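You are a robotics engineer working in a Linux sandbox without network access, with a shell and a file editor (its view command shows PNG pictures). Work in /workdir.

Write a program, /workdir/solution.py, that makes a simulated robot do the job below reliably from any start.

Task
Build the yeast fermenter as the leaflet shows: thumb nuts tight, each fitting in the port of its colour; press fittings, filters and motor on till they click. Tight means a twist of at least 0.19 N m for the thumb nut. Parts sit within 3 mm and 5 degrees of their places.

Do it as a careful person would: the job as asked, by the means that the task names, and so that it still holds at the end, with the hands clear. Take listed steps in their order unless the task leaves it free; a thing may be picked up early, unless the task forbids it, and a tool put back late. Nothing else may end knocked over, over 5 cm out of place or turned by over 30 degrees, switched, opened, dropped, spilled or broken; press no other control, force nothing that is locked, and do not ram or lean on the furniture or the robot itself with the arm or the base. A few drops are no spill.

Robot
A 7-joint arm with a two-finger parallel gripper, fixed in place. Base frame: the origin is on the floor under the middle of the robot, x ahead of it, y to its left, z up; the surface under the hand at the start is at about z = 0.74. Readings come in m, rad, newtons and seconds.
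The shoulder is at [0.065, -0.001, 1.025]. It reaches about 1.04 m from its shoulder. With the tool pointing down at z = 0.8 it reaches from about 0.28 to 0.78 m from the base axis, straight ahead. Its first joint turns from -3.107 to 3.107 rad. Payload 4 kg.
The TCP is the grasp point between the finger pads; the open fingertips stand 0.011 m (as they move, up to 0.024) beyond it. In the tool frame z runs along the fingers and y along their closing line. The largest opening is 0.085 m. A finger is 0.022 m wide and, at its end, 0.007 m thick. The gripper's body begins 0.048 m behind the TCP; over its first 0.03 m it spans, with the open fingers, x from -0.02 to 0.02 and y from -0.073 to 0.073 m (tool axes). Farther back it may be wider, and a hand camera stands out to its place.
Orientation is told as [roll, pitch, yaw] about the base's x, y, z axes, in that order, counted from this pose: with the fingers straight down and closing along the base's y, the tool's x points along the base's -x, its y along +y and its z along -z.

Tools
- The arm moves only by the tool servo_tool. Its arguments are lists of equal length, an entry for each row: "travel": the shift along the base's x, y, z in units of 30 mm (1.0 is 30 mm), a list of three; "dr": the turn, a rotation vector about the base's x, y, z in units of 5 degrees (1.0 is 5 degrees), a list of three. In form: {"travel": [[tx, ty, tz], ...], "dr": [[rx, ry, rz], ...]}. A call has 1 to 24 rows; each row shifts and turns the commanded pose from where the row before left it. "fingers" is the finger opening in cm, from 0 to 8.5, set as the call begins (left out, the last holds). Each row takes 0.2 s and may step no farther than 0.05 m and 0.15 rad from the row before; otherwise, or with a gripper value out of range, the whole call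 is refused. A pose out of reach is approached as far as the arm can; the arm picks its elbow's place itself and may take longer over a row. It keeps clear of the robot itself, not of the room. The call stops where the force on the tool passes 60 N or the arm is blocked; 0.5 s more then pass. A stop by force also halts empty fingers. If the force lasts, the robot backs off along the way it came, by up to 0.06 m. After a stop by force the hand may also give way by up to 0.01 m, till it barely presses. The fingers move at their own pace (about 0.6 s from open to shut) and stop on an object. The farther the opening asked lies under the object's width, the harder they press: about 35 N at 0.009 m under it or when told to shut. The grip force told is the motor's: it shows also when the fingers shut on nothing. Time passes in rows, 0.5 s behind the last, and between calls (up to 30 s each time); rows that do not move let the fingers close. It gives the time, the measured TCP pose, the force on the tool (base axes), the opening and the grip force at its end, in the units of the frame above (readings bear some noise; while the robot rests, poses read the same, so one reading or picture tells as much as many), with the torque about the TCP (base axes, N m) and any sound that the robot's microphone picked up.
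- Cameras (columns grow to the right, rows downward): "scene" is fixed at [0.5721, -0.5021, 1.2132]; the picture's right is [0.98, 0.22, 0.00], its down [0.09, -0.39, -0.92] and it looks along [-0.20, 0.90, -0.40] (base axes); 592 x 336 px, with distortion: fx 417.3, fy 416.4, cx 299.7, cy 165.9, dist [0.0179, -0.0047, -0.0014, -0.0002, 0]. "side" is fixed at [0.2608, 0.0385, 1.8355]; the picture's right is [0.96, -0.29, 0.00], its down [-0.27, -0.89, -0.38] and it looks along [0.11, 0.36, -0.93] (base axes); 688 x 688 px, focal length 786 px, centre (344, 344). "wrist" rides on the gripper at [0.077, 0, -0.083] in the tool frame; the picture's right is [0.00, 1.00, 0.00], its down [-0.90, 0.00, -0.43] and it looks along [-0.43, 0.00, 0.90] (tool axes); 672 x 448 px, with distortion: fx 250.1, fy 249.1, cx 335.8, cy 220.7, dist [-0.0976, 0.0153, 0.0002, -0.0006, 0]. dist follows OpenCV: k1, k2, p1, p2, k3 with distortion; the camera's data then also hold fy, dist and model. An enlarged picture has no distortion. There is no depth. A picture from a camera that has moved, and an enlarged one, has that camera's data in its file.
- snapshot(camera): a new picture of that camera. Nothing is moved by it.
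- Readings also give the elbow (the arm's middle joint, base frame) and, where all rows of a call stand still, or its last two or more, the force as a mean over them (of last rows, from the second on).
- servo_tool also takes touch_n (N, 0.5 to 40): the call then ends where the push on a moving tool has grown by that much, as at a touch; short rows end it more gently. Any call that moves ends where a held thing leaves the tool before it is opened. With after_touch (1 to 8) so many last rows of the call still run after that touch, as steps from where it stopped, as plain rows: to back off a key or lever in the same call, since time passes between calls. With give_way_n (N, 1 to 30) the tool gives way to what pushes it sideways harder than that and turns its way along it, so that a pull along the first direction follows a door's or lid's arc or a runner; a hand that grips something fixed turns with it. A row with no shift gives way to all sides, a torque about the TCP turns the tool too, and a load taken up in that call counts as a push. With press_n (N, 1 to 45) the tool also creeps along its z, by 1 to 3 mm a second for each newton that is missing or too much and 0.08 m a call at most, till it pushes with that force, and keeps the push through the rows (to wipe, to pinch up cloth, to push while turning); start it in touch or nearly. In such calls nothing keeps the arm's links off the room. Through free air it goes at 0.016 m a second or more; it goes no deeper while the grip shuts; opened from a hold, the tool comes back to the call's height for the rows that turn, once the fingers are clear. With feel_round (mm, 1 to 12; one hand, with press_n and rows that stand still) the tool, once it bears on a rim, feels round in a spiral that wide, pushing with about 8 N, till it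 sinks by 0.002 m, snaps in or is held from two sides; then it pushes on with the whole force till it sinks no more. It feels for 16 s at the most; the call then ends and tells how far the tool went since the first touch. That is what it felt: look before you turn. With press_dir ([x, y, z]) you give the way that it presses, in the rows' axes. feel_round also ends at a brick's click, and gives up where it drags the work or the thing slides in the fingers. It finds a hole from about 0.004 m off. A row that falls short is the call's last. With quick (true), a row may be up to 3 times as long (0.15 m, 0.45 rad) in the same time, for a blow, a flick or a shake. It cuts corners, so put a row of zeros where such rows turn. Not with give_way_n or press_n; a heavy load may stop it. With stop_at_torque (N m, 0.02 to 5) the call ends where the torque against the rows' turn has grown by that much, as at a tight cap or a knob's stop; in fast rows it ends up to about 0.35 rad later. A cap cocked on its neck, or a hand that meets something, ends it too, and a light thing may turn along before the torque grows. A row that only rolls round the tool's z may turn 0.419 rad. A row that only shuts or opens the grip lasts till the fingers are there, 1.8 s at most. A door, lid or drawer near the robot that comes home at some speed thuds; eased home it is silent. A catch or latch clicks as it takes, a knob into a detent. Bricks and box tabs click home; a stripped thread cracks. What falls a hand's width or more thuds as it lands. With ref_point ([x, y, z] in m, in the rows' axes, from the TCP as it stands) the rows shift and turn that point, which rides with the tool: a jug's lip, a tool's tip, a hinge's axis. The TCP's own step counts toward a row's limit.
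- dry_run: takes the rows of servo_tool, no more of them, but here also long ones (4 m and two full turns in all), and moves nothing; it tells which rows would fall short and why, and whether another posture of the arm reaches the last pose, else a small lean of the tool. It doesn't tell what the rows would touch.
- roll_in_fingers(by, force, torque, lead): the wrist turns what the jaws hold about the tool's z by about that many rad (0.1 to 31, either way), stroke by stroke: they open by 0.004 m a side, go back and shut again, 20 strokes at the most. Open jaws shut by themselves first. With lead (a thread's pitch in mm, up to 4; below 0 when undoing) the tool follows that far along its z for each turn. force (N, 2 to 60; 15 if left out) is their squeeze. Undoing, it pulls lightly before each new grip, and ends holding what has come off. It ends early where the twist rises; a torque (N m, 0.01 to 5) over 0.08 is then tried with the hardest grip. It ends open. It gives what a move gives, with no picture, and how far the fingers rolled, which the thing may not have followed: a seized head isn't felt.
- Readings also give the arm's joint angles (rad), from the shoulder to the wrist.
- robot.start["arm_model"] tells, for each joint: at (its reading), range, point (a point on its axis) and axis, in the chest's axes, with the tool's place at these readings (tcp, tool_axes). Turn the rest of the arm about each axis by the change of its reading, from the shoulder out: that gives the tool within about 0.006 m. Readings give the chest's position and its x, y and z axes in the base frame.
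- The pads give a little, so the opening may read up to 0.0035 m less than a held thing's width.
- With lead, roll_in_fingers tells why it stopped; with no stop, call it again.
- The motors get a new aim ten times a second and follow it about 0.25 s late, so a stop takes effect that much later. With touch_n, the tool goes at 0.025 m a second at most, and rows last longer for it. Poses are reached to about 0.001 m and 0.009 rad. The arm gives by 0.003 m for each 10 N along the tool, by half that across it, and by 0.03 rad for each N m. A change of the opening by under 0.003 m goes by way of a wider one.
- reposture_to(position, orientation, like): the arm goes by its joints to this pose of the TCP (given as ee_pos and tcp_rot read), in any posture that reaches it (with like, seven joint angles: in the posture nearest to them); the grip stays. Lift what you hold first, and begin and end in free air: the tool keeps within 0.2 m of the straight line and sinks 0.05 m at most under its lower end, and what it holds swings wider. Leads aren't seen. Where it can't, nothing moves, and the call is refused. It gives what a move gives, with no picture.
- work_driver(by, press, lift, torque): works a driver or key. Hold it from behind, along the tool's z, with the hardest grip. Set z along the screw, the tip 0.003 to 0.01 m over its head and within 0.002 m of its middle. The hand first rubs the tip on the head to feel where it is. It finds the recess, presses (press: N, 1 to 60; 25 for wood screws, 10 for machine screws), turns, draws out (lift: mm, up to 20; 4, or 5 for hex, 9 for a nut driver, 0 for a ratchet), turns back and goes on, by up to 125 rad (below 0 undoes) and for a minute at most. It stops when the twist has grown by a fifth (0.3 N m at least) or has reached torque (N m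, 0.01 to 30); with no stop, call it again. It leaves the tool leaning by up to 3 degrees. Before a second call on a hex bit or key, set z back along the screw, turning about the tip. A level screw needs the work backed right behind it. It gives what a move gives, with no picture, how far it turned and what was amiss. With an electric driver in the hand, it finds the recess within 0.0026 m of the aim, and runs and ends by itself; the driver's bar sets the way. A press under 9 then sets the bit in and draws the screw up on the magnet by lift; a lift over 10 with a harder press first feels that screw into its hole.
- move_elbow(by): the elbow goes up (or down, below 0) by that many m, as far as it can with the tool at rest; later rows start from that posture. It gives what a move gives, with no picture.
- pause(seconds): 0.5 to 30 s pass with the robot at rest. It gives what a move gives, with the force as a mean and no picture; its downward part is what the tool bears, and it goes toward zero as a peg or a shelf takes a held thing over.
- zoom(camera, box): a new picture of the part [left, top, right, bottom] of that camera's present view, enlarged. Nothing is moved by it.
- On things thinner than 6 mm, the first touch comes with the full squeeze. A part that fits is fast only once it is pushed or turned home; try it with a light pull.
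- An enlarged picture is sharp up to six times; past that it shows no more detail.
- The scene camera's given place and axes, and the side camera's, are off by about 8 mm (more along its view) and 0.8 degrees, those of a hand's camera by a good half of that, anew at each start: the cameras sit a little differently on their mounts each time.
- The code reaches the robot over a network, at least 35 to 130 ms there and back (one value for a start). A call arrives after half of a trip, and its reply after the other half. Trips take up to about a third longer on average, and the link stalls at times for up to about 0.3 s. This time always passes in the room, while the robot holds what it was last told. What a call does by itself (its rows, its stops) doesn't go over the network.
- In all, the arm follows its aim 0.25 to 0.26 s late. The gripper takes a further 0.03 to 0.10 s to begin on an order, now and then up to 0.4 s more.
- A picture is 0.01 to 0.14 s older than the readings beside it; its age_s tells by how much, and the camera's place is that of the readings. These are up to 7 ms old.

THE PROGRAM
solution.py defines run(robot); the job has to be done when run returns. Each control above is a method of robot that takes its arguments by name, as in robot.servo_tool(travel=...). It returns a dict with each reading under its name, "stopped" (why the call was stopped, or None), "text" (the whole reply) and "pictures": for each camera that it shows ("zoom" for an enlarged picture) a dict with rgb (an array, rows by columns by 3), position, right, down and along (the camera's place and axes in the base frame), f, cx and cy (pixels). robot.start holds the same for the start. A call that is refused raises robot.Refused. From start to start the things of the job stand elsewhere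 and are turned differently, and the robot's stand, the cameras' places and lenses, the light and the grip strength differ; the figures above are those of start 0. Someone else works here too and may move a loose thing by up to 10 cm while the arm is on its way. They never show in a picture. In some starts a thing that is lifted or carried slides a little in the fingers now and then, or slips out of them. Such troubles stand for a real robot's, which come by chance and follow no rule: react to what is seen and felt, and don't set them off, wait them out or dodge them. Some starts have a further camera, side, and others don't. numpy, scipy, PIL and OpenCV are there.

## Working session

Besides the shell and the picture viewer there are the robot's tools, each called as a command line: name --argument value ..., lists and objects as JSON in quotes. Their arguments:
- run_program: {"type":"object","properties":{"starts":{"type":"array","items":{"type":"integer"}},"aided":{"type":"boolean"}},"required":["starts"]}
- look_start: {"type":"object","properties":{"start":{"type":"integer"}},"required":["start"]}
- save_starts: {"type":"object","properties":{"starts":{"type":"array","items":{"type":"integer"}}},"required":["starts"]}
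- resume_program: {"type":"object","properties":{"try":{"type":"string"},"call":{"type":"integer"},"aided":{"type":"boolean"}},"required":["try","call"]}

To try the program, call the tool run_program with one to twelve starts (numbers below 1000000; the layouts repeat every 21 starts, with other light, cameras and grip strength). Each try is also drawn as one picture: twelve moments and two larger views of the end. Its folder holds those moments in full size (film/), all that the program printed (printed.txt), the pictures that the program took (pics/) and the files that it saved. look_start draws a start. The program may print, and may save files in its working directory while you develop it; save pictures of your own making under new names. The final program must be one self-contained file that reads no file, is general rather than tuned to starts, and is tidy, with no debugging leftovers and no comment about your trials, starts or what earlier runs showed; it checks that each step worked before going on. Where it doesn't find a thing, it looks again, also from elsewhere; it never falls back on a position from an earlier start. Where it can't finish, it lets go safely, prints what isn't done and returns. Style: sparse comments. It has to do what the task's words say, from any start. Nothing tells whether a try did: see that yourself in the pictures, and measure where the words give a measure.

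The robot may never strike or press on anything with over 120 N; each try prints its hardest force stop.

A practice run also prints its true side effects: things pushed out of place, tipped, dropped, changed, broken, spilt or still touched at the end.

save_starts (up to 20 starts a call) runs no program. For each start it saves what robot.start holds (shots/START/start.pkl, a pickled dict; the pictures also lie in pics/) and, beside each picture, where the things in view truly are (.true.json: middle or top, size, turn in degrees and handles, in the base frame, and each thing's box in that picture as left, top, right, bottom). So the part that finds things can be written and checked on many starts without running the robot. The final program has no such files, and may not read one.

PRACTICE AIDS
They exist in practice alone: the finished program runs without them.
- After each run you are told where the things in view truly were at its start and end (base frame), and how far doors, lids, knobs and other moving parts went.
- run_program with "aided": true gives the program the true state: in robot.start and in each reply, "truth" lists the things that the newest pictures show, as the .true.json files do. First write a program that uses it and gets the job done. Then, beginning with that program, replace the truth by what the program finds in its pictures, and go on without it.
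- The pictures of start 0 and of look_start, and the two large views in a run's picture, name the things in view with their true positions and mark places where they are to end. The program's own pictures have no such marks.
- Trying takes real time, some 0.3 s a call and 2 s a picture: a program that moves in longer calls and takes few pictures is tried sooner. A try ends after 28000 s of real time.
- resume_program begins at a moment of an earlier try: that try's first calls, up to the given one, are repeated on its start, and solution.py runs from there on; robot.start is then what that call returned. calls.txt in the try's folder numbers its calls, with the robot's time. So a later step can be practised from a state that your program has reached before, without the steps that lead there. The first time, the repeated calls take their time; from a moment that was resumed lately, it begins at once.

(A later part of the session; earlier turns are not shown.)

```bash
cd /workdir && sed -n '1,/^class Job/p' src/f_job.py; cat dev/t11.py; cat dev/exp8.py; ls dev
```

```text
# ---------------------------------------------------------------- the parts

TRAY_TOP, BLOCK_TOP, RACK_TOP = 8.0, 32.0, 122.0
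STEEPEST, SLANT = np.radians([61, 47])
ODD_LEANS = np.radians([22, 45, 68, 112, 135, 158, 180])
RACK = {"red probe": -75, "green probe": -25, "yellow probe": 25, "sparger": 75}
BLOCK = {"shaft": -55, "condenser": 0, "plug": 55}
TRAY = ("lower impeller", "upper impeller", "spacer", "orange filter", "blue filter")
FLOOR = Model(solid((200, 0), (200, 200)))


class Choice(NamedTuple):
    hand: Pose
    opening: float
    cost: float = 0.0
    makeshift: bool = False


class Part:
    """A loose part. The fingertips reach down to `floor` on it and close across `width`, `off` from its axis.

    It rests at one of the heights `rests` over the bench, in a stand whose top is at `stand`; `stem` goes into a port.
    Its shape repeats after a turn by `period`, or is round. Loose on the bench it leans by one of `leans` degrees.
    """

    def __init__(self, name, model, look, width, floor, pad=10.0, off=0.0, play=12.0, period=0.0,
                 rests=(0.0,), stand=0.0, trust=0.55, leans=(0, 90), stem=0.0):
        self.name, self.model, self.look, self.period, self.trust = name, model, look, period, trust
        self.width, self.floor, self.pad, self.off, self.opening = width, floor, pad, off, width + play
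        self.rests, self.stand, self.leans, self.stem = rests, stand, np.radians(leans), stem
        self.reversible = model in (GLASS, CAGE, SPACER, IMPELLER)
        self.odd_leans = ODD_LEANS[ODD_LEANS < np.pi / 2] if self.reversible else ODD_LEANS
        self.pose, self.sunk, self.placed, self.home = None, 0.0, False, None

    def sunk_at(self, point):
        return max(BENCH + self.stand - point[2], 0.0) if point[2] > BENCH + 2 else 0.0

    def rest(self, pose, sunk=0.0, placed=False):
        self.pose, self.sunk, self.placed = pose, sunk, placed
        if sunk and not placed:
            self.home = pose

    def evened(self, pose):
        """The measured pose, rid of what is only noise."""
        model, R = self.model, pose.R
        if not self.period:
            R = leaning(pose)
        if pose.lean < 0.03 + 0.8 / model.radius:
            R = turn(pose.yaw)
        lowest = model.lowest(pose)
        return model.resting(np.array([*pose(model.middle)[:2], lowest if lowest > BENCH + 3 else BENCH]), R)

    def alike(self):
        """Its pose and, if it has fallen over and both its ends are the same, that pose end for end."""
        ends = (0, np.pi) if self.reversible and self.pose.lean > 0.5 else (0,)
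        return [self.pose.turned(end * self.pose.R[:, 1], self.pose(self.model.middle)) for end in ends]

    def grip(self, pose, yaw, slant, side=1, higher=0.0):
        """A pose of the hand round the part, with yaw and slant in the part's own axes."""
        R, tips = hand_axes(yaw, slant), fingertips(self.width)
        height = self.floor + higher + self.pad * abs(np.cos(slant)) + 11 * abs(np.sin(slant))
        hand = pose @ Pose(height * UP + side * self.off * R[:, 1] - (tips - self.pad) * R[:, 2], R)
        lowest = hand([0, 0, tips])[2] - abs(hand.R[2, :2]) @ [11, self.width / 2 + 7]
        return hand.raised(max(self.model.lowest(pose) + 1.5 - lowest, 0))

    def grips(self):
        """The usual grips; their cost grows with the hand's tilt and its slant against the part."""
        yaws = np.arange(24) * np.pi / 12
        if self.model in (IMPELLER, PLATE):
            yaws = (self.model is IMPELLER) * np.pi / 2 + np.arange(6) * np.pi / 3
        elif self.model is CAGE:
            yaws = np.add.outer(np.arange(4) * np.pi / 2, np.radians([28, 45, 62])).ravel()
        slants = np.radians([0, 5, 10, 18, 26, 34, 42, 50, 60, 75, 90, 105, 120, 135, 150, 165, 180])
        slants = np.union1d(slants, -slants)
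        sides, shifts = (1, -1) if self.off else (1,), (0, 8) if self.model is PLUG else (0,)
        for pose, slant, yaw, side, higher in product(self.alike(), slants, yaws, sides, shifts):
            if abs(abs(slant) - pose.lean) > STEEPEST or (self.off and abs(slant) > 1):
                continue
            hand = self.grip(pose, yaw, slant, side, higher)
            tilt, askew = np.pi - hand.lean, abs(hand.R[2, 1])
            if tilt < STEEPEST and askew < (0.5 if self.period or self.off else 0.15):
                cost = 5 * bool(slant) + 60 * abs(slant) + 20 * tilt + 150 * askew + 3 * higher + 100 * (abs(slant) > SLANT)
                yield Choice(hand, self.opening, cost)

    def pinches(self):
        """Makeshift grips, across the part or end to end, that serve to take it out of a tight spot."""
        skin, axis, half = self.pose(self.model.skin), self.pose.R[:, 2], self.model.height / 2
        yaws = bearing(axis) + np.arange(24 * (self.model.radius < 30)) * np.pi / 12
        for yaw, tilt, roll in product(yaws, np.radians(np.arange(-60, 61, 15)), (0, -0.22, 0.22)):
            R = hand_axes(yaw, tilt) @ spin([roll, 0, 0])
            along = abs(R[:, 1] @ axis)
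            endwise = [0] if along > 0.97 or half < 10 else []
            heights = np.linspace(4 - half, half - 4, 2 + int(half / 7)) if along < 0.23 else endwise
            for height, shift, depth in product(heights, (0, -7, 7), (2.5, 7)):
                tips = self.pose((half + height) * UP) + R @ [shift, 0, depth]
                x, y, z = ((skin - tips) @ R).T
                width = 2 * abs(y[(abs(x) < 13) & (z < 2)]).max(initial=0)
                if 3 < width < 70 and z[abs(x) < 22].min() > -55:
                    cost = 200 + 20 * abs(tilt) + 90 * abs(roll) + 100 * along * (1 - along)
                    cost += 0.4 * abs(height) + 2 * abs(shift) - 3 * depth
                    yield Choice(Pose(tips, R).backed(fingertips(width)), round(width + 7), cost, True)

    def depth_in(self, hand):
        """How far the part stands back between the fingers."""
        return fingertips(self.width) - hand.inv()(self.bounds(self.pose, 0))[:, 2].min()

    def prisms(self):
        """The part as obstacles. A ring in its place is made lower, since the fingers set the next one round its rim."""
        ends = [(self.pose(at), self.pose(at + z * UP), r) for at, r, z in self.model.posts]
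        lower = 25 if self.placed and self.off else 0
        return [prism(a, b, max(a[2], b[2]) + r * np.sin(self.pose.lean) - lower, r) for a, b, r in ends]

    def bounds(self, pose, margin, sunk=0.0):
        around = np.arange(16) * np.pi / 8
        heights = np.linspace(sunk - margin / 2, self.model.height + margin / 2, 4)
        return pose(polar(self.model.radius + margin, around, heights[:, None]).reshape(-1, 3))


def kit():
    """The parts, in the order in which they are best told apart."""
    def probe(colour, model):
        return Part(colour + " probe", model, Look(((9.1, 134),), (colour, 0, 8, 134)), 18, 106, 12,
                    rests=(22,), stand=RACK_TOP, leans=(88,), stem=100)

    def air_filter(colour):
        return Part(colour + " filter", FILTER, Look(((15, 28.7),), (colour, 6, 13, 30)), 30, 11,
                    rests=(TRAY_TOP, 0), leans=(0, 27, 90, 139))

    def impeller(name):
        return Part(name, IMPELLER, Look(((17.5, 8), (8.6, 14), (4.5, 14)), ("steel", 10, 16, 8)), 48, 2.5, 6,
                    play=14, period=np.pi / 3, rests=(TRAY_TOP, 0))

    def nut(name):
        return Part(name, NUT, Look(((13, 17), (3.2, 17)), ("black", 5, 12.5, 17)), 25.5, 4, 7,
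                    play=16, trust=0.45, leans=(0, 52, 90, 180))

    parts = [
        Part("base", BASE, Look(((90, 21), (60.5, 22), (55.3, 22)), ("white", 65, 85, 22)), 0, 0, period=2 * np.pi, trust=0.45),
        Part("head plate", PLATE, Look(((66, 8), (15, 28)), ("white", 52, 64, 8)), 30, 12, 9, play=9,
             period=2 * np.pi, leans=(0,)),
        Part("gasket", GASKET, Look(((64.7, 12), (55.5, 12)), ("red", 57, 63, 12)), 9.5, 6.5, 3, 60, 18,
             trust=0.3, leans=(0,)),
        Part("cage", CAGE, Look(((54.5, 95.5), (51.5, 95.5), (54.5, 15.5))), 3, 86, 5, 53, 18, np.pi / 2, trust=0.45),
        Part("glass", GLASS, Look(((60, 120), (60, 0))), 4, 95, 12, 58, 16, trust=0.45),
        Part("motor", MOTOR, Look(((20, 73), (5.8, 81)), ("black", 8, 17, 75)), 40, 48, 13, trust=0.45),
        probe("yellow", THIN_PROBE), probe("green", PROBE), probe("red", PROBE),
        Part("sparger", SPARGER, Look(((9.1, 144),), ("blue", 5, 8, 144)), 18, 116, 12,
             rests=(12,), stand=RACK_TOP, leans=(88,), stem=110),
        air_filter("orange"), air_filter("blue"), impeller("lower impeller"), impeller("upper impeller"),
        Part("plug", PLUG, Look(((9.3, 42),), ("white", 0, 8, 42)), 18, 26.5,
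             rests=(10, 0), stand=BLOCK_TOP, leans=(0, 90, 180), stem=22),
        Part("spacer", SPACER, Look(((8, 28), (4.5, 28)), ("white", 5, 7.5, 28)), 16, 5, play=16, rests=(TRAY_TOP, 0)),
        Part("condenser", CONDENSER, Look(((11, 73), (4, 81))), 22, 46, 12,
             rests=(10,), stand=BLOCK_TOP, leans=(90,), stem=22),
        Part("shaft", SHAFT, Look(((7, 34), (4, 131))), 8, 105, 15, play=22,
             rests=(4,), stand=BLOCK_TOP, leans=(92,)),
        nut("nut 1"), nut("nut 2"), nut("nut 3")]
    return {part.name: part for part in parts}


def stand_pose(parts, holes):
    """A stand's pose, from the two farthest of its parts that are as far apart as their holes."""
    found = [(hole, parts[name].pose.p) for name, hole in holes.items() if parts[name].pose and parts[name].sunk]
    pairs = [(j - i, i, a, b) for (i, a), (j, b) in combinations(found, 2) if abs(gap(a, b) - (j - i)) < 6]
    if not pairs:
        return None
    _, hole, a, b = max(pairs, key=lambda pair: pair[0])
    return Pose([*a[:2], BENCH], turn(bearing(b - a))) @ Pose([-hole, 0, 0])


def boxes(pose, *sizes):
    return [prism(pose([-length / 2, 0, 0]), pose([length / 2, 0, 0]), BENCH + height, half_width=width / 2)
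            for length, width, height in sizes if pose]


def tray_under(parts):
    pegs = [part.pose.p for part in parts if part.pose and part.pose.p[2] > BENCH + 4]
    pegs = [peg for peg in pegs if gap(peg, np.median(pegs, 0)) < 170]
    if len(pegs) < 2:
        return []
    a, b = max(product(pegs, pegs), key=lambda ends: gap(*ends))
    tray = prism(a - 30 * unit(b - a), b + 30 * unit(b - a), BENCH + TRAY_TOP - 1, half_width=34)
    return [tray] + [prism(peg, peg, BENCH + 22, 3.5) for peg in pegs]


# ---------------------------------------------------------------- looking and moving

def ranked(entries):
    return sorted(entries, key=lambda entry: -entry[0])


class Bench:
    """Knows where the things are, and moves the hand among them."""

    def __init__(self, robot):
        self.arm = Arm(robot)
        self.parts = kit()
        self.base, self.glass, self.plate = (self.parts[name] for name in ("base", "glass", "head plate"))
        self.stands, self.card, self.unseen, self.gains = Obstacles(), [], [], None
        self.middle, self.first_map, self.last_map = None, None, None
        self.held, self.in_hand, self.sag = None, None, 0.0

    def others(self, but):
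        return [part for part in self.parts.values() if part.pose and part not in (but, self.held)]

    def obstacles(self, but=None):
        return self.stands + self.card + self.unseen + [piece for part in self.others(but) for piece in part.prisms()]

    def travel(self, goal, opening=None):
        arm, body, obstacles = self.arm, hand_cloud(round(max(self.arm.opening, opening or 0))), self.obstacles()
        if self.held:
            body = np.concatenate([body, self.held.bounds(self.in_hand, 2 * self.sag)])
        else:
            # The empty hand passes loose things at a height that also clears them if they have been moved.
            loose = [part for part in self.others(self.base) if not part.placed]
            obstacles += [prism(part.pose.p, part.pose.p, BENCH + part.model.height, part.model.radius + 100) for part in loose]
        arm.travel(goal, body, obstacles, bool(self.held), opening)
        if not arm.is_at(goal, 10) and Posture(goal).margin > 0:
            arm.unwind()
            arm.travel(goal, body, obstacles, bool(self.held), opening)

    def choose(self, choices, but=None, lift=30.0):
        obstacles, best, least = self.obstacles(but), None, np.inf
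        for choice in sorted(choices, key=lambda choice: choice.cost):
            if choice.cost < least and (total := choice.cost + strain(choice.hand, choice.opening, obstacles, lift)) < least:
                best, least = choice, total
        return best

    def look_round(self, points, back, rolls=(-1.3, 0.0, 1.3)):
        """Views of the points from several sides, with the hand at least that far back from their middle."""
        middle, views = points.mean(0), []
        yaw = bearing(middle - SHOULDER) + np.pi
        for roll in rolls:
            places = [Choice(Pose(middle, hand_axes(yaw, tilt) @ turn(-roll)).backed(back + more),
                             round(self.arm.opening), 60 * abs(tilt) + 0.3 * more)
                      for tilt in (-0.3, 0, 0.3, 0.6, 0.8) for more in (0, 50, 100, 160)]
            if place := self.choose(places, lift=0):
                self.travel(place.hand)
                views.append(self.arm.view_of(points))
        return views

    def camera_at(self, azimuth, radius, height, tilt):
        R = hand_axes(azimuth + np.pi, np.radians(tilt))
        return Pose(SHOULDER * [1, 1, 0] + polar(radius, azimuth, BENCH + height) - R @ CAMERA.p, R)

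    def scan(self, *place):
        """Pictures of all that shows ahead of the fingers."""
        self.travel(self.camera_at(*place), None if self.held else 85)
        return [self.arm.view((across, 0.29), 0.5) for across in (0.29, 0.71)]

    def survey(self, shift=0.0):
        middle = bearing(self.middle - SHOULDER) + shift
        far = [(middle + np.radians(side), 500, 400, 27) for side in (-39, -13, 13, 39)]
        near = [(middle + np.radians(side), 430, 390, 0) for side in (42, 14, -14, -42)]
        return [view for place in far + near for view in self.scan(*place)]

    def facing(self, part, views, pose):
        """The pose, turned about the part's own axis as suits the views."""
        if part is self.plate:
            yaws = np.radians(np.arange(0, 360, 4))
            rims = polar(8.5, np.arange(6) * np.pi / 3)
            matches = [colour_matches(views, pose(np.concatenate([(PORTS[colour] + rims) @ turn(-yaw) for yaw in yaws])),
                                      colour, self.gains)[0] for colour in HUES]
            return pose @ Pose(R=turn(yaws[np.sum(matches, 0).reshape(len(yaws), -1).sum(1).argmax()]))
        changes = grid((2, 2), (2, 2), None, None, None, (0.1, 0.033))
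        sectors = np.arange(0, part.period - 0.01, np.pi / 15)
        scores = [Freedom(pose @ Pose(R=turn(yaw)), np.zeros(6), pose.R).scores(views, part.model, changes, 1.2)
                  for yaw in sectors]
        _, best = max(((s.max(), yaw + changes[s.argmax(), 5]) for s, yaw in zip(scores, sectors)), default=(0, 0))
< truncated lines 270-346 >
..."
        stand = stand_pose(self.parts, holes)
        for name, hole in holes.items() if stand else ():
            part = self.parts[name]
            home = stand @ Pose([hole, 0, part.rests[0]])
            if part.pose is None or np.linalg.norm(part.pose.p - home.p) > 6:
                part.home = home
                self.find(part, chart)
        return stand

    def find_base(self):
        start = bearing(self.arm.hand.p - SHOULDER)
        self.arm.reposture([self.camera_at(start + side, radius, 490, 8) for side in (0, 0.2, -0.2) for radius in (500, 540)])
        for side in np.radians([0, 40, -40, 80, -80]):
            views = self.scan(start + side, 500, 490, 8)
            self.gains = white_balance(views)
            if self.find(self.base, Map(views, polar(500, start + side), 560, self.gains), 8.0):
                self.middle = self.base.pose.p + polar(20, bearing(self.base.pose.p - SHOULDER))
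                return
        raise Trouble("the base is nowhere to be seen")

    def calibrate(self):
        """Finds the camera's true place on the hand by looking at the head plate from all round."""
        pose, views = self.plate.pose, []
        for roll, x, y, z in ((0, 0, 0, 110), (1.6, 0, 0, 110), (0.8, 0, 170, 205), (-0.8, 0, -170, 205),
                              (-1.6, 0, 0, 110), (0, -60, 0, 205)):
            R = hand_axes(bearing(pose.p - SHOULDER) + np.pi + roll)
            self.travel(Pose(pose.p + R @ [x, y, 0] + z * UP, R), 40)
            views.append(self.arm.view_of(self.plate.bounds(pose, 15)))
        mount, pose, share = calibrate(views, PLATE, pose, self.arm.mount)
        if share > 0.65:
            self.arm.mount = mount
            self.plate.rest(Pose([*pose.p[:2], BENCH], pose.R))
        return share > 0.65

    def chart(self, views):
        for view in views:
            view.mount(self.arm.mount)
        self.gains = white_balance(views)
        self.last_map = Map(views, self.middle, 600, self.gains, self.card)
        self.first_map = self.first_map or self.last_map
        return self.last_map

    def take_stock(self):
        self.find_base()
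        for shift in (0.0, 0.2, -0.2):
            views = self.survey(shift)
            if self.find(self.plate, self.chart(views), 8.0) and self.calibrate():
                break
        else:
            raise Trouble("the head plate could not be measured")
        self.chart(self.first_map.views)
        self.find(self.base, self.chart(views))
        self.card = self.last_map.card(self.base.pose)
        for shift in (0.2, -0.2, None):
            chart = self.chart(views)
            for part in self.parts.values():
                if part.pose is None:
                    self.find(part, chart)
            rack, block = self.find_stand(RACK, chart), self.find_stand(BLOCK, chart)
            if all(part.pose for part in self.parts.values()) or shift is None:
                break
            views = self.survey(shift)
        self.stands += boxes(rack, (222, 33, RACK_TOP), (222, 74, 5)) + boxes(block, (171, 50, BLOCK_TOP))
        self.stands += tray_under([self.parts[name] for name in TRAY])
        self.measure_base()

    def measure_base(self):
        base = self.base
        views = self.look_round(base.bounds(base.pose, 6), 135)
        changes = grid((4, 1), (4, 1), None, None, None, (0.06, 0.03))
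        turns = [Freedom(base.pose @ Pose(R=turn(yaw)), [3, 3, 0.3, 0, 0, 0.05])
                 for yaw in np.radians([0, 115, -115, 130, -130])]
        pose, share = max((fit(views, BASE, freedom, changes, tries=1) for freedom in turns), key=lambda found: found[1])
        if share < base.trust:
            raise Trouble("the base could not be measured")
        base.pose = Pose([*pose.p[:2], BENCH], pose.R)

    def follow_base(self):
        """Measures the base again, in case it has been pushed, and moves what is built on it along."""
        base = self.base
        views = self.look_round(base.bounds(base.pose, 20), 170)
        changes = grid((18, 1.5), (18, 1.5), None, None, None, (0.24, 0.03))
        merit, pose = self.match(base, views, Freedom(base.pose, [5, 5, 0.3, 0, 0, 0.1]), changes, 1.0)
        if merit > 1 and abs(pose(STUDS) - base.pose(STUDS))[:, :2].max() > 0.8:
            moved = Pose([*pose.p[:2], BENCH], pose.R) @ base.pose.inv()
            for part in [base] + [part for part in self.others(base) if part.placed]:
                part.pose = moved @ part.pose

    def measure(self, part, reach, rise=0.0, all_round=False):
        """The pose of a part that is within reach of where it is thought to be, or None."""
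        bounds = part.bounds(part.pose, max(reach, rise) + 3, part.sunk)
        views = self.look_round(bounds, 110) if all_round else [self.arm.view_of(bounds)]
        for view in views if part is self.glass else ():
            view.explain(self.neighbours(part, part.pose))
        spread = [reach, reach, rise, 0, 0, 0.2 if part.period else 0]
        changes = grid((reach, 1), (reach, 1), (rise, 1), None, None, (0.06, 0.03) if part.period else None)
        merit, pose = self.match(part, views, Freedom(part.pose, spread), changes, sunk=part.sunk)
        if views and part.model.lines:
            merit, pose = self.match(part, views, Freedom(self.facing(part, views, pose), spread))
        return pose if merit > (0.75 if part is self.glass else 0.9) else None

    def could_lie(self, part, pose):
        """Tells if a pose is borne up, lies in no other thing and, if fallen over, did not show in the first pictures."""
        bounds, height, others = part.bounds(pose, 0), part.model.lowest(pose) - BENCH, self.others(part)
        solids = self.stands + self.card + [piece for other in others if not other.off for piece in other.prisms()]
        side, above = beside(part.bounds(pose, -0.3 * part.model.radius), solids)
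        if height < -3.5 or ((side < 0) & (above < 0)).any(1).mean() > 0.4:
            return False
        if height > 6 and clearance(bounds, self.stands + [piece for other in others for piece in other.prisms()]) > 5:
            return False
        earlier = best_views(self.first_map.views, bounds, 2) if pose.lean > 0.2 else []
        return self.match(part, earlier, Freedom(pose, [1, 1, 1, 0.01, 0.01, 0.01]))[0] < 0.6

    def busiest(self, part, views, middle):
        """The three points round the middle where most unexplained edges, and most of the part's colour, show."""
        def density(view, image):
            blurred = cv2.GaussianBlur(image, (0, 0), part.model.size / 4 * view.scale(middle))
            return sample(blurred, view.project(points + 10 * UP)[None])[0]

        points, found = middle + grid((105, 3), (105, 3), None, None, None, None)[:, :3], []
        points = points[np.linalg.norm(points - middle, axis=1) < 105]
        busy = sum(density(view, np.linalg.norm(edge_field(view, 0.5), axis=-1)) for view in views)
        if part.look.face:
            busy *= 0.3 + sum(density(view, likeness(smoothed(view) * self.gains, part.look.face[0])) for view in views)
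        while len(found) < 3:
            found.append(points[busy.argmax()])
            busy[np.linalg.norm(points - found[-1], axis=1) < part.model.leeway] = -1
        return found

    def recognise(self, part, views, point, leans):
        """The (merit, pose) of the part near the point that best suits all the views."""
        coarse = grid(None, (42, 3), None, (0.3, 0.05), None, (0.3, 0.05))
        fine = grid((3, 1.5), (6, 3), (3, 1.5), (0.07, 0.017), None, (0.07, 0.017))
        best, most, middle = None, 0.0, part.model.middle
        for view in views:
            for _, pose in self.identify(part, view, point, leans):
                axes = axes_round(unit(pose(middle) - view.camera.p), view.camera.R[:, 0])
                for changes, blur in ((coarse, 1.2), (fine, 0.7)):
                    freedom = Freedom(pose, [3, 10, 3, 0.1, 0.1, 0.1], axes, pose(middle))
                    merit, pose = self.match(part, views, freedom, changes, blur, 2)
                    if merit > max(most, 0.7) and self.could_lie(part, pose):
                        best, most = pose, merit
                    if merit < 0.7 * max(most, 0.9):
                        break
        return most, best

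    def inspect(self, part, point, least, wide=False, propped=False):
        """Looks for the part near the point from three sides, also as propped on something; tells if it is there."""
        model = part.model
        extent = (80 if wide else model.leeway) + model.size / 2
        ring = point + polar(extent, np.arange(16) * np.pi / 8)
        views = self.look_round(np.concatenate([ring, ring + 1.5 * model.radius * UP]), 70 + extent)
        for view in views:
            view.explain(self.neighbours(part, Pose(point)))
        spots, merit, pose = self.busiest(part, views, point) if wide and views else [point], 0.0, None
        for spot, leans in [(spot, part.leans) for spot in spots] + [(spot, part.odd_leans) for spot in spots[:2] if propped]:
            merit, pose = max((merit, pose), self.recognise(part, views, spot, leans), key=lambda found: found[0])
            if merit > 1.5 or (merit > least and model.lowest(pose) < BENCH + 3):
                break
        if wide and 0.75 < merit < 1.4:
            closer = np.array([*pose(model.middle)[:2], max(model.lowest(pose), BENCH)])
            return self.inspect(part, closer, least, False, propped)
        if merit > least:
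            part.rest(part.evened(pose))
        return merit > least

    def places(self, part, chart, last, leans, count):
        """Where the part may have come to rest, as (point, wide), the likeliest first."""
        doubtful, offered = [], []
        for point in sorted(chart.newcomers(self.first_map, part.model), key=lambda point: gap(point, last))[:count]:
            views = best_views(chart.views, part.bounds(Pose(point), 10), 2)
            found = ranked(entry for view in views for entry in self.identify(part, view, point, leans))
            merit, pose = next((entry for entry in found if self.could_lie(part, entry[1])), (0, Pose(point)))
            place = np.array([*pose(part.model.middle)[:2], BENCH])
            if merit > 1 and all(gap(place, other) > 15 for other in offered):
                offered.append(place)
                yield place, False
            else:
                doubtful.append((merit - gap(point, last) / 500, point))
        for height in (153, 25) if self.glass.placed else (25,):
            yield self.base.pose.p + height * UP, True
        yield np.array([*last[:2], BENCH]), True
        yield from ((point, False) for _, point in ranked(doubtful)[:4])

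    def search(self, part, last):
        """Finds a part that was last known to be at a point, however it has come to rest."""
        for shift, leans, count, least in ((0.0, part.leans, 30, 1.05), (0.2, [*part.leans, *part.odd_leans], 8, 0.93)):
            part.rest(None)
            self.arm.rise(BENCH + 300)
            chart = self.chart(self.survey(shift))
            for pose in islice(self.sightings(part, chart), 3):
                if sunk := part.sunk_at(pose.p):
                    part.rest(pose, sunk)
                if self.measure(part, 4, all_round=True) if sunk else self.inspect(part, pose.p, least):
                    return
                part.rest(None)
            for point, wide in self.places(part, chart, last, leans, count):
                if self.inspect(part, point, least, wide, propped=gap(point, last) < 170):
                    return
        raise Hopeless(f"the {part.name} is nowhere to be seen")


# ---------------------------------------------------------------- the job

STACK_TOP, NUT_START, NUT_SEAT, NUT_TORQUE = 164.5, 159.0, 153.5, 0.26
ROUND_ABOUT = np.concatenate([np.zeros((2, 3)), polar(1.2, np.radians([0, 120, 240])), polar(2.0, np.radians([60, 180, 300]))])


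class Job(Bench):
exec(open('/workdir/dev/t5.py').read())
import re
def cks(d): return sorted(glob.glob(d+'/ck_*.pkl'),key=lambda s:int(s.split('_')[-1][:-4]))
def views_at(d,calls,mount):
    V=[]
    with open(d+'/views.pkl','rb') as f:
        while True:
            try: r=pickle.load(f)
            except EOFError: break
            if r[0] in calls: V.append(mkview(r,mount))
            if r[0]>=max(calls): break
    return V
def job_at(d,call=None):
    C=cks(d); path=C[1] if call is None else [c for c in C if int(c.split('_')[-1][:-4])<=call][-1]
    job=load(path); m=job.first_map; job.unseen=[]; job.failed=[]; job.held=None
    job.gains=m[2]; job.first_map=Map(views_at(d,[c for _,c in m[1]],job.arm.mount),job.middle,600,m[2])
    job.stands=Obstacles(job.stands); job.card=job.first_map.card(job.base.pose)
    return job
def truth_err(d,call,p,pose):
    T=pickle.load(open(d+'/truths.pkl','rb')).get(call,[]); c=pose(p.model.middle)
    tr=min(T,key=lambda t:np.linalg.norm(np.array(t['centre'])*1000-c),default=None)
    return tr and (tr['name'][:8],(c-np.array(tr['centre'])*1000).round(),tr['tilt'])
def reinspect(d,call,name,point,wide=False,z=0,job=None,propped=True):
    job=job or job_at(d,call); p=job.parts[name]; p.rest(None); n=0
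    for l in open(d+'/log.txt'):
        if m:=re.match(r'  #(\d+)',l): n=int(m.group(1))
        if l.startswith(' look_round') and n>=call-1: k=int(l.split()[1]); break
    V=views_at(d,range(call-16,call+1),job.arm.mount)[-k:]
    job.look_round=lambda *a,**kw: V
    job.inspect=lambda p,pt,*a,**k: print('   closer',pt.round())
    M=[]; match=Bench.match.__get__(job)
    def mm(*a,**k):
        r=match(*a,**k)
        if sys._getframe(1).f_code.co_name=='recognise': M.append(r)
        return r
    job.match=mm; t=time.time()
    ok=Bench.inspect(job,p,np.array([*point,BENCH+z]),1.05,wide,propped)
    m,pose=max(M,key=lambda e:e[0],default=(0,Pose())); pose=p.pose if ok else pose
    print(d[-10:],call,name,ok,f'{m:.2f} lean={np.degrees(pose.lean):.0f} z={p.model.lowest(pose)-BENCH:.0f} {time.time()-t:.0f}s',truth_err(d,call,p,pose),flush=True)
    ims=[overlay(v,p.model,pose,job.neighbours(p,pose)) for v in V]
    return np.hstack([(im*(0.6+0.4*v.unexplained[...,None])).astype(np.uint8) for im,v in zip(ims,V)])
def run(robot):
    dev_run(robot)
L.sh
M0.pkl
M11.pkl
ba0.py
bias.py
build.py
data.py
drops.py
ed.py
ends.py
exp1.py
exp10.py
exp11.py
exp12.py
exp13.py
exp14.py
exp15.py
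exp2.py
exp3.py
exp4.py
exp5.py
exp6.py
exp7.py
exp8.py
exp9.py
exp_base.py
final_A.py
final_B.py
hooks.py
ins.py
m1.png
m2.png
m3.png
meas.py
meas2.py
meas3.py
mont.py
mount0.npy
o.png
o2.png
refit.py
showlog.py
slides.py
slips.py
src_backup10
src_backup2
src_backup3
src_backup4
src_backup5
src_backup6
src_backup7
src_backup8
src_backup9
story.py
t1.py
t10.py
t11.py
t12.py
t13.py
t14.py
t15.py
t16.py
t2.py
t3.py
t4.py
t5.py
t6.py
t7.py
t8.py
t9.py
tab.py
tries.py
vis0.py
widths.py
```

```bash
cd /workdir && sed -n '268,348p' src/f_job.py; echo ------; cat dev/t5.py; echo ------; cat dev/hooks.py; echo -----; cat dev/build.py; ls runs | sed 's/_.*//' | uniq -c | tr '\n' ' '; ls runs/*/views.pkl | wc -l
```

```text
                  for yaw in sectors]
        _, best = max(((s.max(), yaw + changes[s.argmax(), 5]) for s, yaw in zip(scores, sectors)), default=(0, 0))
        return pose @ Pose(R=turn(best))

    def tint(self, part, views, pose, hiding):
        """How well the part's face has its colour."""
        if not part.look.face:
            return 1.0
        colour, inner, outer, z = part.look.face
        points = pose(polar(0.25 * inner + 0.75 * outer, np.arange(16) * np.pi / 8, z - 3 * np.sin(pose.lean)))
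        matches, shown = colour_matches(views, points, colour, self.gains, hiding)
        return matches[shown].mean() if shown.any() else 0.5

    def neighbours(self, part, pose):
        return [(other.model, other.pose) for other in self.others(part)
                if gap(other.pose.p, pose.p) < other.model.radius + part.model.size + 90]

    def match(self, part, views, freedom, changes=None, blur=0.6, tries=3, sunk=0.0):
        """Fits the part to the views; gives a merit, which is above 1 where it is surely there, and its pose."""
        ground = [(FLOOR, freedom.pose.raised(sunk - FLOOR.height))] if sunk else []
        hiding = ground + self.neighbours(part, freedom.pose) + [(self.stands, Pose())]
        pose, share = fit(views, part.model, freedom, changes, blur, hiding, tries)
        if not share:
            return 0.0, pose
        outlines = [(view, pose(view.outline(part.model, pose, ground)[0])) for view in views]
        bare = max((view.shows(points, hiding).mean() for view, points in outlines if len(points)), default=0)
        return share * min(2.2 * bare, 1) * (0.4 + 0.6 * self.tint(part, views, pose, hiding)) / part.trust, pose

    def examine(self, part, views, point, slack):
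        """The merit and pose of the part, standing about at the point."""
        sunk = part.sunk_at(point)
        views = best_views(views, part.bounds(Pose(point), 0, sunk), 1 if slack > 5 else 3)
        if not views:
            return 0.0, None
        spread = [slack, slack, slack if slack > 5 else 0.3, 0, 0, 0.1 if part.period else 0]
        changes = grid((slack, slack / 4), (slack, slack / 4), None, None, None, (0.06, 0.03) if part.period else None)
        freedom = Freedom(self.facing(part, views, Pose(point)), spread)
        merit, pose = self.match(part, views, freedom, changes, slack / 5, 1, sunk)
        return merit, Pose([*pose.p[:2], point[2]], pose.R)

    def identify(self, part, view, point, leans):
        """The likeliest (merit, pose) of a part that has come to rest near the point, upright or with one of these leans."""
        model, reach, found = part.model, part.model.leeway, []
        step = np.clip(max(model.size / 30, reach / 18), 1.5, 4)
        for lean in np.union1d(0.0, leans):
            lying, trials = np.sin(lean) > 0.1, []
            changes = grid((reach, step), (reach, step), None, None, None, (0.13, 1.5 * step / model.size) if lying else None)
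            for yaw in np.arange(24 if lying else 1) * np.pi / 12:
                pose = model.resting(point, turn(yaw) @ spin([0, lean, 0]))
                freedom = Freedom(pose, np.zeros(6), pivot=pose(model.middle))
                scores = freedom.scores([view], model, changes, step / 2)
                trials.append((scores.max(), freedom.at(changes[scores.argmax()])))
            for _, pose in ranked(trials)[:3]:
                freedom = Freedom(self.facing(part, [view], pose), [3, 3, 4, 0.05, 0.05, 0.1], pivot=pose(model.middle))
                found.append(self.match(part, [view], freedom, grid((3, 1), (3, 1), (6, 6), None, None, (0.06, 0.02)), 0.8, 1))
        return ranked(found)[:4]

    def sightings(self, part, chart, slack=3.0):
        """Poses at which the map shows the part standing, the likeliest first."""
        taken = [(other.pose.p, other.model.radius * (0.8 if other is self.plate else 1) + 0.5 * part.model.radius)
                 for other in self.others(part)]
        seen = (point for z in part.rests for point in chart.candidates(part.look, BENCH + z, taken, slack / 3))
        doubtful = []
        for point in chain([part.home.p] if part.home else [], seen):
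            merit, pose = self.examine(part, chart.views, point, slack)
            merit -= 0.3 * (gap(point, SHOULDER) > 780)
            if merit > 1.2:
                yield pose
            elif merit > 0.8:
                doubtful.append((merit, pose))
        yield from (pose for _, pose in ranked(doubtful))

    def find(self, part, chart, slack=3.0):
        if pose := next(self.sightings(part, chart, slack), None):
            part.rest(pose, part.sunk_at(pose.p))
        return bool(pose)

    def find_stand(self, holes, chart):
        """A stand's pose; its parts that were found elsewhere, or not at all, are sought in their holes."""
        stand = stand_pose(self.parts, holes)
        for name, hole in holes.items() if stand else ():
------
exec(open('/workdir/dev/data.py').read())
def thaw(x):
    if isinstance(x, tuple) and len(x) == 3 and isinstance(x[0], str) and x[0] == 'POSE': return Pose(x[1], x[2])
    if isinstance(x, dict): return {k: thaw(v) for k, v in x.items()}
    return x
class R_:
    Refused=Exception
    def __init__(s,st): s.start=st
def load(path):
    s = thaw(pickle.load(open(path, 'rb')))
    job = Job(R_(dict(s['reply'], pictures=pickle.load(open('/workdir/shots/0/start.pkl', 'rb'))['pictures'])))
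    job.__dict__.update(s['job']); job.arm.__dict__.update(s['arm'])
    for n, p in s['parts'].items(): job.parts[n].__dict__.update(p)
    return job
------


# ---- dev hooks
import pickle, time, re, os, sys, traceback
np.set_printoptions(precision=2, suppress=True, linewidth=200)
COUNT = [0]
FITS = []
T0 = time.time()
TRUTH = {}
JOB = [None]
LOG = open('log.txt', 'w', buffering=1)
def log(*a): print(*a, file=LOG)


class Spy:
    def __init__(self, robot):
        self._r = robot; self.start = robot.start; self.Refused = robot.Refused

    def __getattr__(self, name):
        def f(**k):
            try: r = getattr(self._r, name)(**k)
            except self.Refused as e:
                COUNT[0] += 1; log(f'  #{COUNT[0]} REFUSED {name} {e}'); raise
            COUNT[0] += 1
            if r.get('truth') is not None: TRUTH[COUNT[0]] = r['truth']
            if name not in ('zoom', 'snapshot'):
                known = ('time_s','ee_pos','tcp_rot','force','mean force','ft_torque','grip_width','finger_force','joint angles','elbow','joints allow','chest')
                extra = [l for l in r['text'].split('\n') if l and not l.startswith(known)]
                o = {a: (round(b, 2) if isinstance(b, float) else b) for a, b in k.items() if a not in ('travel', 'dr', 'position', 'orientation', 'like') and b is not None}
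                log(f"  #{COUNT[0]} t={r['time_s']:.0f}/{time.time()-T0:.0f} {name[:5]}{len(k.get('travel',[]))} {o or ''} p={np.round(np.array(r['ee_pos'])*1000,1).tolist()} F={r.get('mean force',r['force'])} T={r['ft_torque']} w={r['grip_width']*1000:.1f}/{r['finger_force']:.0f} j3,7={r['joint angles'][2]:.1f},{r['joint angles'][6]:.1f}", (r['stopped'] or '')[:90], [e[:300] for e in extra if not e.startswith('stopped in row')] or '')
            return r
        return f


def overlay(v, model, pose, hiding=()):
    im = (255*(v.rgb/255.)**0.8).astype(np.uint8)[...,::-1].copy(); P, T = v.outline(model, pose, hiding)
    if len(P):
        sc = v.scale(pose(P.mean(0))); px, n, w = v.snap(pose(P), T@pose.R.T, max(1.2, 0.3*sc)); uv = v.project(pose(P))
        ok = (abs(((uv-px)*n).sum(1)) < 0.9*max(1, 0.3*sc)) & (w > 0.4)
        for u, o in zip(uv, ok): cv2.circle(im, tuple(np.round(u*16).astype(int)), 12, (255,255,0) if o else (255,0,255), -1, cv2.LINE_AA, 4)
    return im


def mname(model):
    return next((k for k, v in globals().items() if v is model and k.isupper()), 'X')


_fit, _vinit = fit, View.__init__
def _vi(self, picture, hand, mount, opening):
    _vinit(self, picture, hand, mount, opening); self.call = COUNT[0]
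    with open('views.pkl', 'ab') as f:
        pickle.dump((COUNT[0], {k: (cv2.imencode('.png', v)[1] if k == 'rgb' else v) for k, v in picture.items()}, hand.p, hand.R, opening, mount.p, mount.R), f)
View.__init__ = _vi
QUIET = [0]
TN = dict(SHAFT='shaft', IMPELLER='impeller', SPACER='spacer', GLASS='glass', CAGE='cage', GASKET='gasket', PLATE='plate', NUT='nut', PROBE='probe', THIN_PROBE='probe', SPARGER='sparger', CONDENSER='condenser', PLUG='plug', FILTER='filter', MOTOR='motor', BASE='base')


def true_off(model, pose, call):
    c = pose([0, 11.3 if model is PLATE else 0, model.height / 2])
    ts = [t for t in TRUTH.get(call, []) if TN.get(mname(model), '?') in t['name']]
    if not ts: return ''
    t = min(ts, key=lambda t: np.linalg.norm(np.array(t['centre']) * 1000 - c))
    return f"err={c - np.array(t['centre']) * 1000} ttilt={t['tilt']}"


def fit(views, model, freedom, changes=None, blur=0.6, hiding=(), *a, **k):
    pose, share = _fit(views, model, freedom, changes, blur, hiding, *a, **k)
    if QUIET[0]: return pose, share
    P = lambda p: (p.p, p.R)
    who = traceback.extract_stack()[-2].name
    if who == 'match': who = WHO[0]
    if not views: return pose, share
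    FITS.append(dict(model=mname(model), who=who, views=[(v.call, P(v.hand), P(v.camera), v.opening) for v in views], pose=P(pose), share=share,
                     start=P(freedom.pose), spread=freedom.spread, axes=freedom.axes, pivot=freedom.pivot, hiding=[(mname(m), P(p)) for m, p in hiding], truth=TRUTH.get(views[-1].call)))
    log(f'  fit@{views[-1].call} {who} {mname(model)} {share:.2f} at={pose.p} d={freedom.axes.T @ (pose.p - freedom.pose.p)} r={np.degrees(freedom.axes.T @ twist(pose.R @ freedom.pose.R.T))}', true_off(model, pose, views[-1].call))
    cv2.imwrite(f'fit_{views[-1].call:03d}_{mname(model)}.jpg', overlay(views[-1], model, pose, hiding)) if who != '<genexpr>' else 0
    pickle.dump(FITS, open('fits.pkl', 'wb'))
    return pose, share


def traced(cls, name, quiet=False, show=lambda self, a, r: r):
    old = getattr(cls, name)
    def new(self, *a, **k):
        QUIET[0] += quiet
        try: r = old(self, *a, **k)
        finally: QUIET[0] -= quiet
        log(f' {name}', *[x.name for x in a if isinstance(x, Part)], show(self, a, r))
        return r
    setattr(cls, name, new)
traced(Bench, 'find', True, lambda s, a, r: (r, a[0].pose and (a[0].pose.p, round(np.degrees(wrap(a[0].pose.yaw))))))
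traced(Bench, 'examine', False, lambda s, a, r: f'{r[0]:.2f} {a[2]}')
traced(Bench, 'calibrate', True, lambda s, a, r: (r, (CAMERA.inv() @ s.arm.mount).p))
traced(Bench, 'choose', False, lambda s, a, r: r and f'{"PINCH " * r.makeshift}roll={Posture(r.hand).roll:.1f}{"!" if Posture(r.hand).awkward else ""} tilt={180-np.degrees(r.hand.lean):.0f} room={clearance(r.hand(hand_cloud(r.opening)), s.obstacles(a[1] if len(a) > 1 else None)):.1f} reach={Posture(r.hand).margin:.0f}')
traced(Job, 'insert', False, lambda s, a, r: f'{s.height_over(a[0]):.1f} miss={(s.carried.p - a[0].p)[:2]} lean={np.degrees(s.carried.lean):.1f}')
traced(Job, 'screw')
def pstr(p): return p and f'{p.p} lean={np.degrees(p.lean):.0f} az={np.degrees(bearing(p.R[:, 2])):.0f}'
traced(Bench, 'identify', True, lambda s, a, r: [round(float(m), 2) for m, _ in r] + [a[2][:2].round()])
def _shown(s, a, r):
    if r: cv2.imwrite(f'insp_{COUNT[0]:03d}.jpg', np.hstack([overlay(v, a[0].model, a[0].pose) for v in LAST[0]]))
    m, pose, share = max(MERITS, key=lambda e: e[0], default=(0, None, 0)); MERITS.clear()
    if pose and not r: cv2.imwrite(f'nope_{COUNT[0]:03d}.jpg', np.hstack([overlay(v, a[0].model, pose) for v in LAST[0]]))
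    pose = a[0].pose if r else pose
    return f'@{COUNT[0]} {a[1][:2].round()} {r} merit={m:.2f}/{share:.2f} {pstr(pose)} ' + (true_off(a[0].model, pose, COUNT[0]) if pose else '')
MERITS = []
_match = Bench.match
def _m(self, part, views, *a, **k):
    who = WHO[0] = sys._getframe(1).f_code.co_name
    m, pose = _match(self, part, views, *a, **k)
    if who == 'recognise': MERITS.append((m, pose, 0))
    if not QUIET[0]: log(f'   merit {m:.2f}')
    return m, pose
Bench.match = _m
WHO = [None]
traced(Bench, 'follow_base', False, lambda s, a, r: (s.base.pose.p, s.base.pose.yaw))
traced(Arm, 'unwind')
traced(Bench, 'inspect', True, _shown)
LAST = [None]
traced(Bench, 'look_round', False, lambda s, a, r: LAST.__setitem__(0, r) or len(r))
traced(Job, 'pick', False, lambda s, a, r: f'slant={180 - np.degrees(s.in_hand.lean):.0f} tilt={180 - np.degrees(s.arm.hand.lean):.0f}')
traced(Job, 'set_down')
traced(Job, 'recover')
_tinit = Trouble.__init__
def _ti(self, *a): _tinit(self, *a); log('TROUBLE', *a); TROUBLES.append(f'#{COUNT[0]} {str(a[0])[:70]}')
Trouble.__init__ = _ti
TROUBLES = []


def freeze(x):
    if isinstance(x, Pose): return ('POSE', x.p, x.R)
    if isinstance(x, Obstacles): return list(x)
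    if isinstance(x, Map): return ('MAP', [(getattr(v, 'folder', os.getcwd()), v.call) for v in x.views], x.gains)
    if isinstance(x, dict): return {k: freeze(v) for k, v in x.items()}
    return x
def thaw(x):
    if isinstance(x, tuple) and len(x) == 3 and isinstance(x[0], str) and x[0] == 'POSE': return Pose(x[1], x[2])
    if isinstance(x, dict): return {k: thaw(v) for k, v in x.items()}
    return x


def checkpoint(job, tag):
    s = dict(count=COUNT[0], tag=tag, job={k: v for k, v in job.__dict__.items() if k not in ('arm', 'parts', 'held', 'base', 'plate', 'glass', 'grip')}, held=job.held and job.held.name,
             parts={n: {k: v for k, v in p.__dict__.items() if k in ('pose', 'placed', 'sunk', 'home')} for n, p in job.parts.items()},
             arm={k: v for k, v in job.arm.__dict__.items() if k in ('aim', 'mount')}, reply={k: v for k, v in job.arm.reply.items() if k != 'pictures'})
    pickle.dump(freeze(s), open(f'ck_{COUNT[0]}.pkl', 'wb'))
    log(f'== {COUNT[0]} {tag}')


def load_views(folder, calls, mount):
    out = []
    with open(folder + '/views.pkl', 'rb') as f:
        while len(out) < len(calls):
            c, pic, p, R, op, *_ = pickle.load(f)
            if c in calls:
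                n, COUNT[0] = COUNT[0], c
                out.append(View(dict(pic, rgb=cv2.imdecode(pic['rgb'], 1)), Pose(p, R), mount, op)); COUNT[0] = n
    return out


def restore(robot, path):
    s = thaw(pickle.load(open(path, 'rb')))
    robot.start = dict(s['reply'], pictures=pickle.load(open('/workdir/shots/0/start.pkl', 'rb'))['pictures'])
    job = Job(robot); job.__dict__.update(s['job']); job.arm.__dict__.update(s['arm']); job.stands = Obstacles(job.stands); COUNT[0] = s['count']
    for n, p in s['parts'].items(): job.parts[n].__dict__.update(p)
    for k in ('first_map', 'last_map'):
        if m := s['job'].get(k): setattr(job, k, Map(load_views(os.path.dirname(path), [c for _, c in m[1]], job.arm.mount), job.middle, 600, m[2], job.card))
    job.held = job.parts[s['held']] if s['held'] else None
    return job, s['tag']


def dev_run(robot, skip=(), until=None, go_on=()):
    pickle.dump(robot.start.get('truth'), open('truth.pkl', 'wb'))
    robot = Spy(robot)
    job, tag = restore(robot, RESUME) if RESUME else (Job(robot), None)
    name = None
    try:
        for name, step in job.steps():
            if tag and name != tag: continue
            tag = None
            if name.startswith(skip): continue
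            checkpoint(job, name)
            try: step()
            except Trouble:
                if not name.endswith(go_on): raise
                log('FAILED', name); TROUBLES.insert(0, 'FAILED ' + name); job.withdraw()
            if name == until: break
        end = 'END'
    except Trouble as e:
        end = f'GAVE UP at {name}'
    except Exception:
        log(traceback.format_exc()); end = f'CRASH at {name} ' + traceback.format_exc()[-200:]
    with suppress(Exception): job.withdraw()
    pickle.dump(TRUTH, open('truths.pkl', 'wb'))
    log(end); print(end, f'{time.time()-T0:.0f}s cpu {time.process_time():.0f}', [t for t in TROUBLES if 'left the tool' not in t][:4])
-----
import sys,glob
# build.py final | build.py EXPFILE [RESUME_CK]
src=''.join(open(f).read() for f in sorted(glob.glob('/workdir/src/*.py')))
if sys.argv[1]!='final':
    src+=open('/workdir/dev/hooks.py').read()+f"RESUME = {repr(sys.argv[2]) if len(sys.argv)>2 else None}\n"+open(sys.argv[1]).read()
open('/workdir/solution.py','w').write(src.rstrip()+'\n'); compile(src,'s','exec')
      1 003       1 004       1 005       1 006       1 007       1 008       1 009       1 010      12 011       6 012       1 013       1 014       1 015       1 016       1 017       8 018       4 019       2 020       1 021      10 022      12 023      12 024      12 025       8 026       6 027      12 028       8 029      12 030 66
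```

```bash
cd /workdir && cat src/b_models.py | sed -n 1,200p; cat runs/030_start151/pics/374_zoom.json
```

```text
# ---------------------------------------------------------------- shapes of the parts

class Round:
    """A solid of revolution, from the (radius, height) corners of its section."""
    CELL = 0.2

    def __init__(self, corners, at=(0.0, 0.0, 0.0), clear=False):
        self.corners, self.at = np.array(corners, float), np.array(at, float)
        self.low = self.corners[:, 1].min()
        cells = (self.corners - [0, self.low]) / self.CELL + [0, 2]
        solid = np.zeros((int(cells[:, 1].max()) + 4, int(cells[:, 0].max()) + 4), np.uint8)
        if not clear:
            cv2.fillPoly(solid, [np.round(cells).astype(np.int32)], 1)
        self.solid = cv2.erode(solid, np.ones((4, 4), np.uint8), anchor=(1, 1)) > 0

    def holds(self, points):
        q = points - self.at
        row = np.clip((q[..., 2] - self.low) / self.CELL + 2.5, 0, self.solid.shape[0] - 1)
        col = np.minimum(np.hypot(q[..., 0], q[..., 1]) / self.CELL + 0.5, self.solid.shape[1] - 1)
        return self.solid[row.astype(int), col.astype(int)]

    def edges(self, eye, step):
        eye = eye - self.at
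        for (r, z), (r2, z2) in zip(self.corners, np.roll(self.corners, -1, 0)):
            if r > 0:
                count = int(np.clip(2 * np.pi * r / step, 16, 150))
                around = np.arange(count) * 2 * np.pi / count
                yield polar(r, around, z) + self.at, polar(1.0, around + np.pi / 2)
            if min(r, r2) > 0 and abs(z2 - z) > 2:
                cosine = (r + (r2 - r) / (z2 - z) * (eye[2] - z)) / (np.hypot(*eye[:2]) + 1e-9)
                for side in (-1, 1) if abs(cosine) < 1 else ():
                    angle = bearing(eye) + side * np.arccos(cosine)
                    yield straight(polar(r, angle, z) + self.at, polar(r2, angle, z2) + self.at, step)


def straight(a, b, step):
    count = int(np.ceil(np.linalg.norm(b - a) / step))
    points = a + np.outer((np.arange(count) + 0.5) / count, b - a)
    return points, np.tile(unit(b - a), (count, 1))


class Model:
    """Round solids and loose straight edges; z = 0 is the underside."""

    def __init__(self, *rounds, lines=(), step=1.0):
        self.rounds, self.lines, self.step = rounds, lines, step
        self.corners = np.concatenate([r.corners + [np.hypot(*r.at[:2]), r.at[2]] for r in rounds]
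                                      + [[(np.hypot(*end[:2]), end[2]) for end in line] for line in lines])
        self.radius, self.height = self.corners.max(0)
        self.middle, self.size = self.height / 2 * UP, np.hypot(2 * self.radius, self.height)
        self.leeway = 0.3 * self.size + 14
        self.posts = [(np.zeros(3), self.radius, lines[0][0][2])] if lines else []
        for shape in rounds:
            outermost = [not ((shape.corners >= c).all(1) & (shape.corners != c).any(1)).any() for c in shape.corners]
            self.posts += [(shape.at, r, z) for r, z in shape.corners[outermost]]

    @cached_property
    def skin(self):
        sides = [np.linspace(a, b, 2 + int(gap(a, b) / 4)) for r in self.rounds for a, b in zip(r.corners, r.corners[1:])]
        radii, heights = np.concatenate([self.corners, *sides]).T
        return polar(radii[:, None], np.arange(12) * np.pi / 6, heights[:, None]).reshape(-1, 3)

    def lowest(self, pose):
        return pose.p[2] + (self.corners @ [-np.sin(pose.lean), np.cos(pose.lean)]).min()

    def resting(self, point, R):
        """The pose with the middle over the point and the lowest edge at its height."""
        pose = Pose(point - R @ self.middle, R)
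        return pose.raised(point[2] - self.lowest(pose))

    def holds(self, points):
        inside = (abs(points - self.middle) < [self.radius, self.radius, self.height / 2]).all(-1)
        inside[inside] = np.any([r.holds(points[inside]) for r in self.rounds], 0)
        return inside

    def edges(self, eye):
        found = [edge for r in self.rounds for edge in r.edges(eye, self.step)]
        found += [straight(a, b, self.step) for a, b in self.lines]
        points, tangents = (np.concatenate(part) for part in zip(*found))
        sight_lines = points[:, None] + unit(eye - points)[:, None] * np.geomspace(0.6, 130, 44)[:, None]
        seen = ~self.holds(sight_lines).any(1)
        return points[seen], tangents[seen]


def solid(*corners, at=(0.0, 0.0, 0.0)):
    return Round([(0, corners[0][1]), *corners, (0, corners[-1][1])], at)


def fins(count, inner, outer, thickness, z):
    return [(turn(a) @ [inner, y, z], turn(a) @ [outer, y, z])
            for a in np.arange(count) * 2 * np.pi / count for y in (-thickness / 2, thickness / 2)]


def head(z):
    return [(9.1, z), (9.1, z + 33), (8.2, z + 34)]


def nipple(z):
    return [(4, z), (4, z + 7), (2.5, z + 10)]


STUDS = polar(77.0, np.radians([90, 205, 335]))
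COLOURS = ("orange", "green", "yellow", "blue", "red", "white")
PORTS = dict(zip(COLOURS, polar(40.0, np.radians(60 * np.arange(6)), 18.0)))

BASE = Model(
    solid((90, 5), (90, 21), (89, 22), (60.5, 22.2), (55.3, 22.4), (55.3, 25), (51, 30)),
    Round([(11, 30), (11, 57.5), (6.7, 57.5), (4.2, 55), (4.2, 30)]),
    *[solid((4, 22), (4, 144), (3, 144), (3, 160), (2.2, 161), at=stud) for stud in STUDS], step=2.0)
PLATE = Model(
    Round([(4.5, 0), (66, 0), (66, 7.5), (15, 8), (15, 27.3), (13.5, 29.1), (4.5, 29.2)]),
    *[Round([(9.7, 8), (9.7, 17.7), (7.8, 18), (6.3, 16.3), (6.3, 8)], port * [1, 1, 0]) for port in PORTS.values()],
    *[Round([(3.6, 8), (3.6, 7.9)], stud) for stud in STUDS], step=1.5)
PLATE.posts += [(share * stud, 13, 8) for stud in STUDS for share in (0.85, 1)]
SHAFT = Model(solid((2.5, 0), (4, 2), (4, 28), (7, 28), (7, 34), (4, 34), (4, 131), (2.3, 135)), step=1.5)
IMPELLER = Model(
    Round([(4.2, 1.3), (5.6, 0), (8.7, 0), (8.7, 6), (17.7, 6), (17.7, 8), (8.7, 8), (8.7, 14), (5.6, 14), (4.2, 12.7)]),
    lines=fins(6, 11.5, 24, 1.5, 14))
SPACER = Model(Round([(4.2, 0), (8, 0), (8, 28), (5.6, 28), (4.2, 26.6)]))
GLASS = Model(Round([(55.8, 0), (60, 0), (60, 120), (55.8, 120)], clear=True), step=2.5)
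CAGE = Model(*[Round([(51.5, z), (54.5, z), (54.5, z + 10), (51.5, z + 10)]) for z in (5.5, 85.5)],
             lines=fins(4, 47, 53.5, 2, 100)
             + [(polar(r, a, 100), polar(r, a)) for a in np.arange(4) * np.pi / 2 for r in (47, 53)], step=2.5)
GASKET = Model(Round([(60.5, 0), (64.7, 0), (64.7, 12), (55.5, 12), (55.5, 9), (60.5, 9)]), step=2.5)
NUT = Model(Round([(4.2, 0), (7.8, 0), (7.8, 6), (13, 6), (13, 17), (3.2, 17), (3.2, 1)]))
PROBE = Model(solid((4, 0), (6, 3), (6, 100), *head(100)), step=1.5)
THIN_PROBE = Model(solid((1.5, 0), (2, 2), (2, 66), (6, 78), (6, 100), *head(100)), step=1.5)
SPARGER = Model(solid((5, 0), (5, 14), (3, 16), (3, 76), (6, 88), (6, 110), *head(110), *nipple(144)), step=1.5)
CONDENSER = Model(solid((4.5, 0), (6, 2), (6, 22), (9, 22), (9, 32), (11, 34), (11, 72), (8.8, 74.3), *nipple(74.3)))
PLUG = Model(solid((4.5, 0), (6, 2), (6, 22), (9.3, 22), (9.3, 41), (8.3, 42)))
FILTER = Model(solid((7.5, 0), (7.5, 13), (15, 14.5), (15, 19.5), (15, 24), (15, 28.7),
                     (3, 31), (3, 37), (3.7, 38.5), (2.3, 43)))
MOTOR = Model(Round([(15.3, 0), (20, 0), (20, 14), (20, 73), (18, 75.5), (5.8, 75.5), (5.8, 81), (2.8, 81),
                     (2.8, 70), (0, 70), (0, 14), (15.3, 14)]))


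{"position": [0.735, -0.265, 0.9305], "right": [-0.2561, -0.9667, -0.0039], "down": [-0.8738, 0.2298, 0.4286], "along": [-0.4133, 0.1132, -0.9035], "f": 1365.3, "cx": 337.5, "cy": 169.5, "age_s": 0.023}
```

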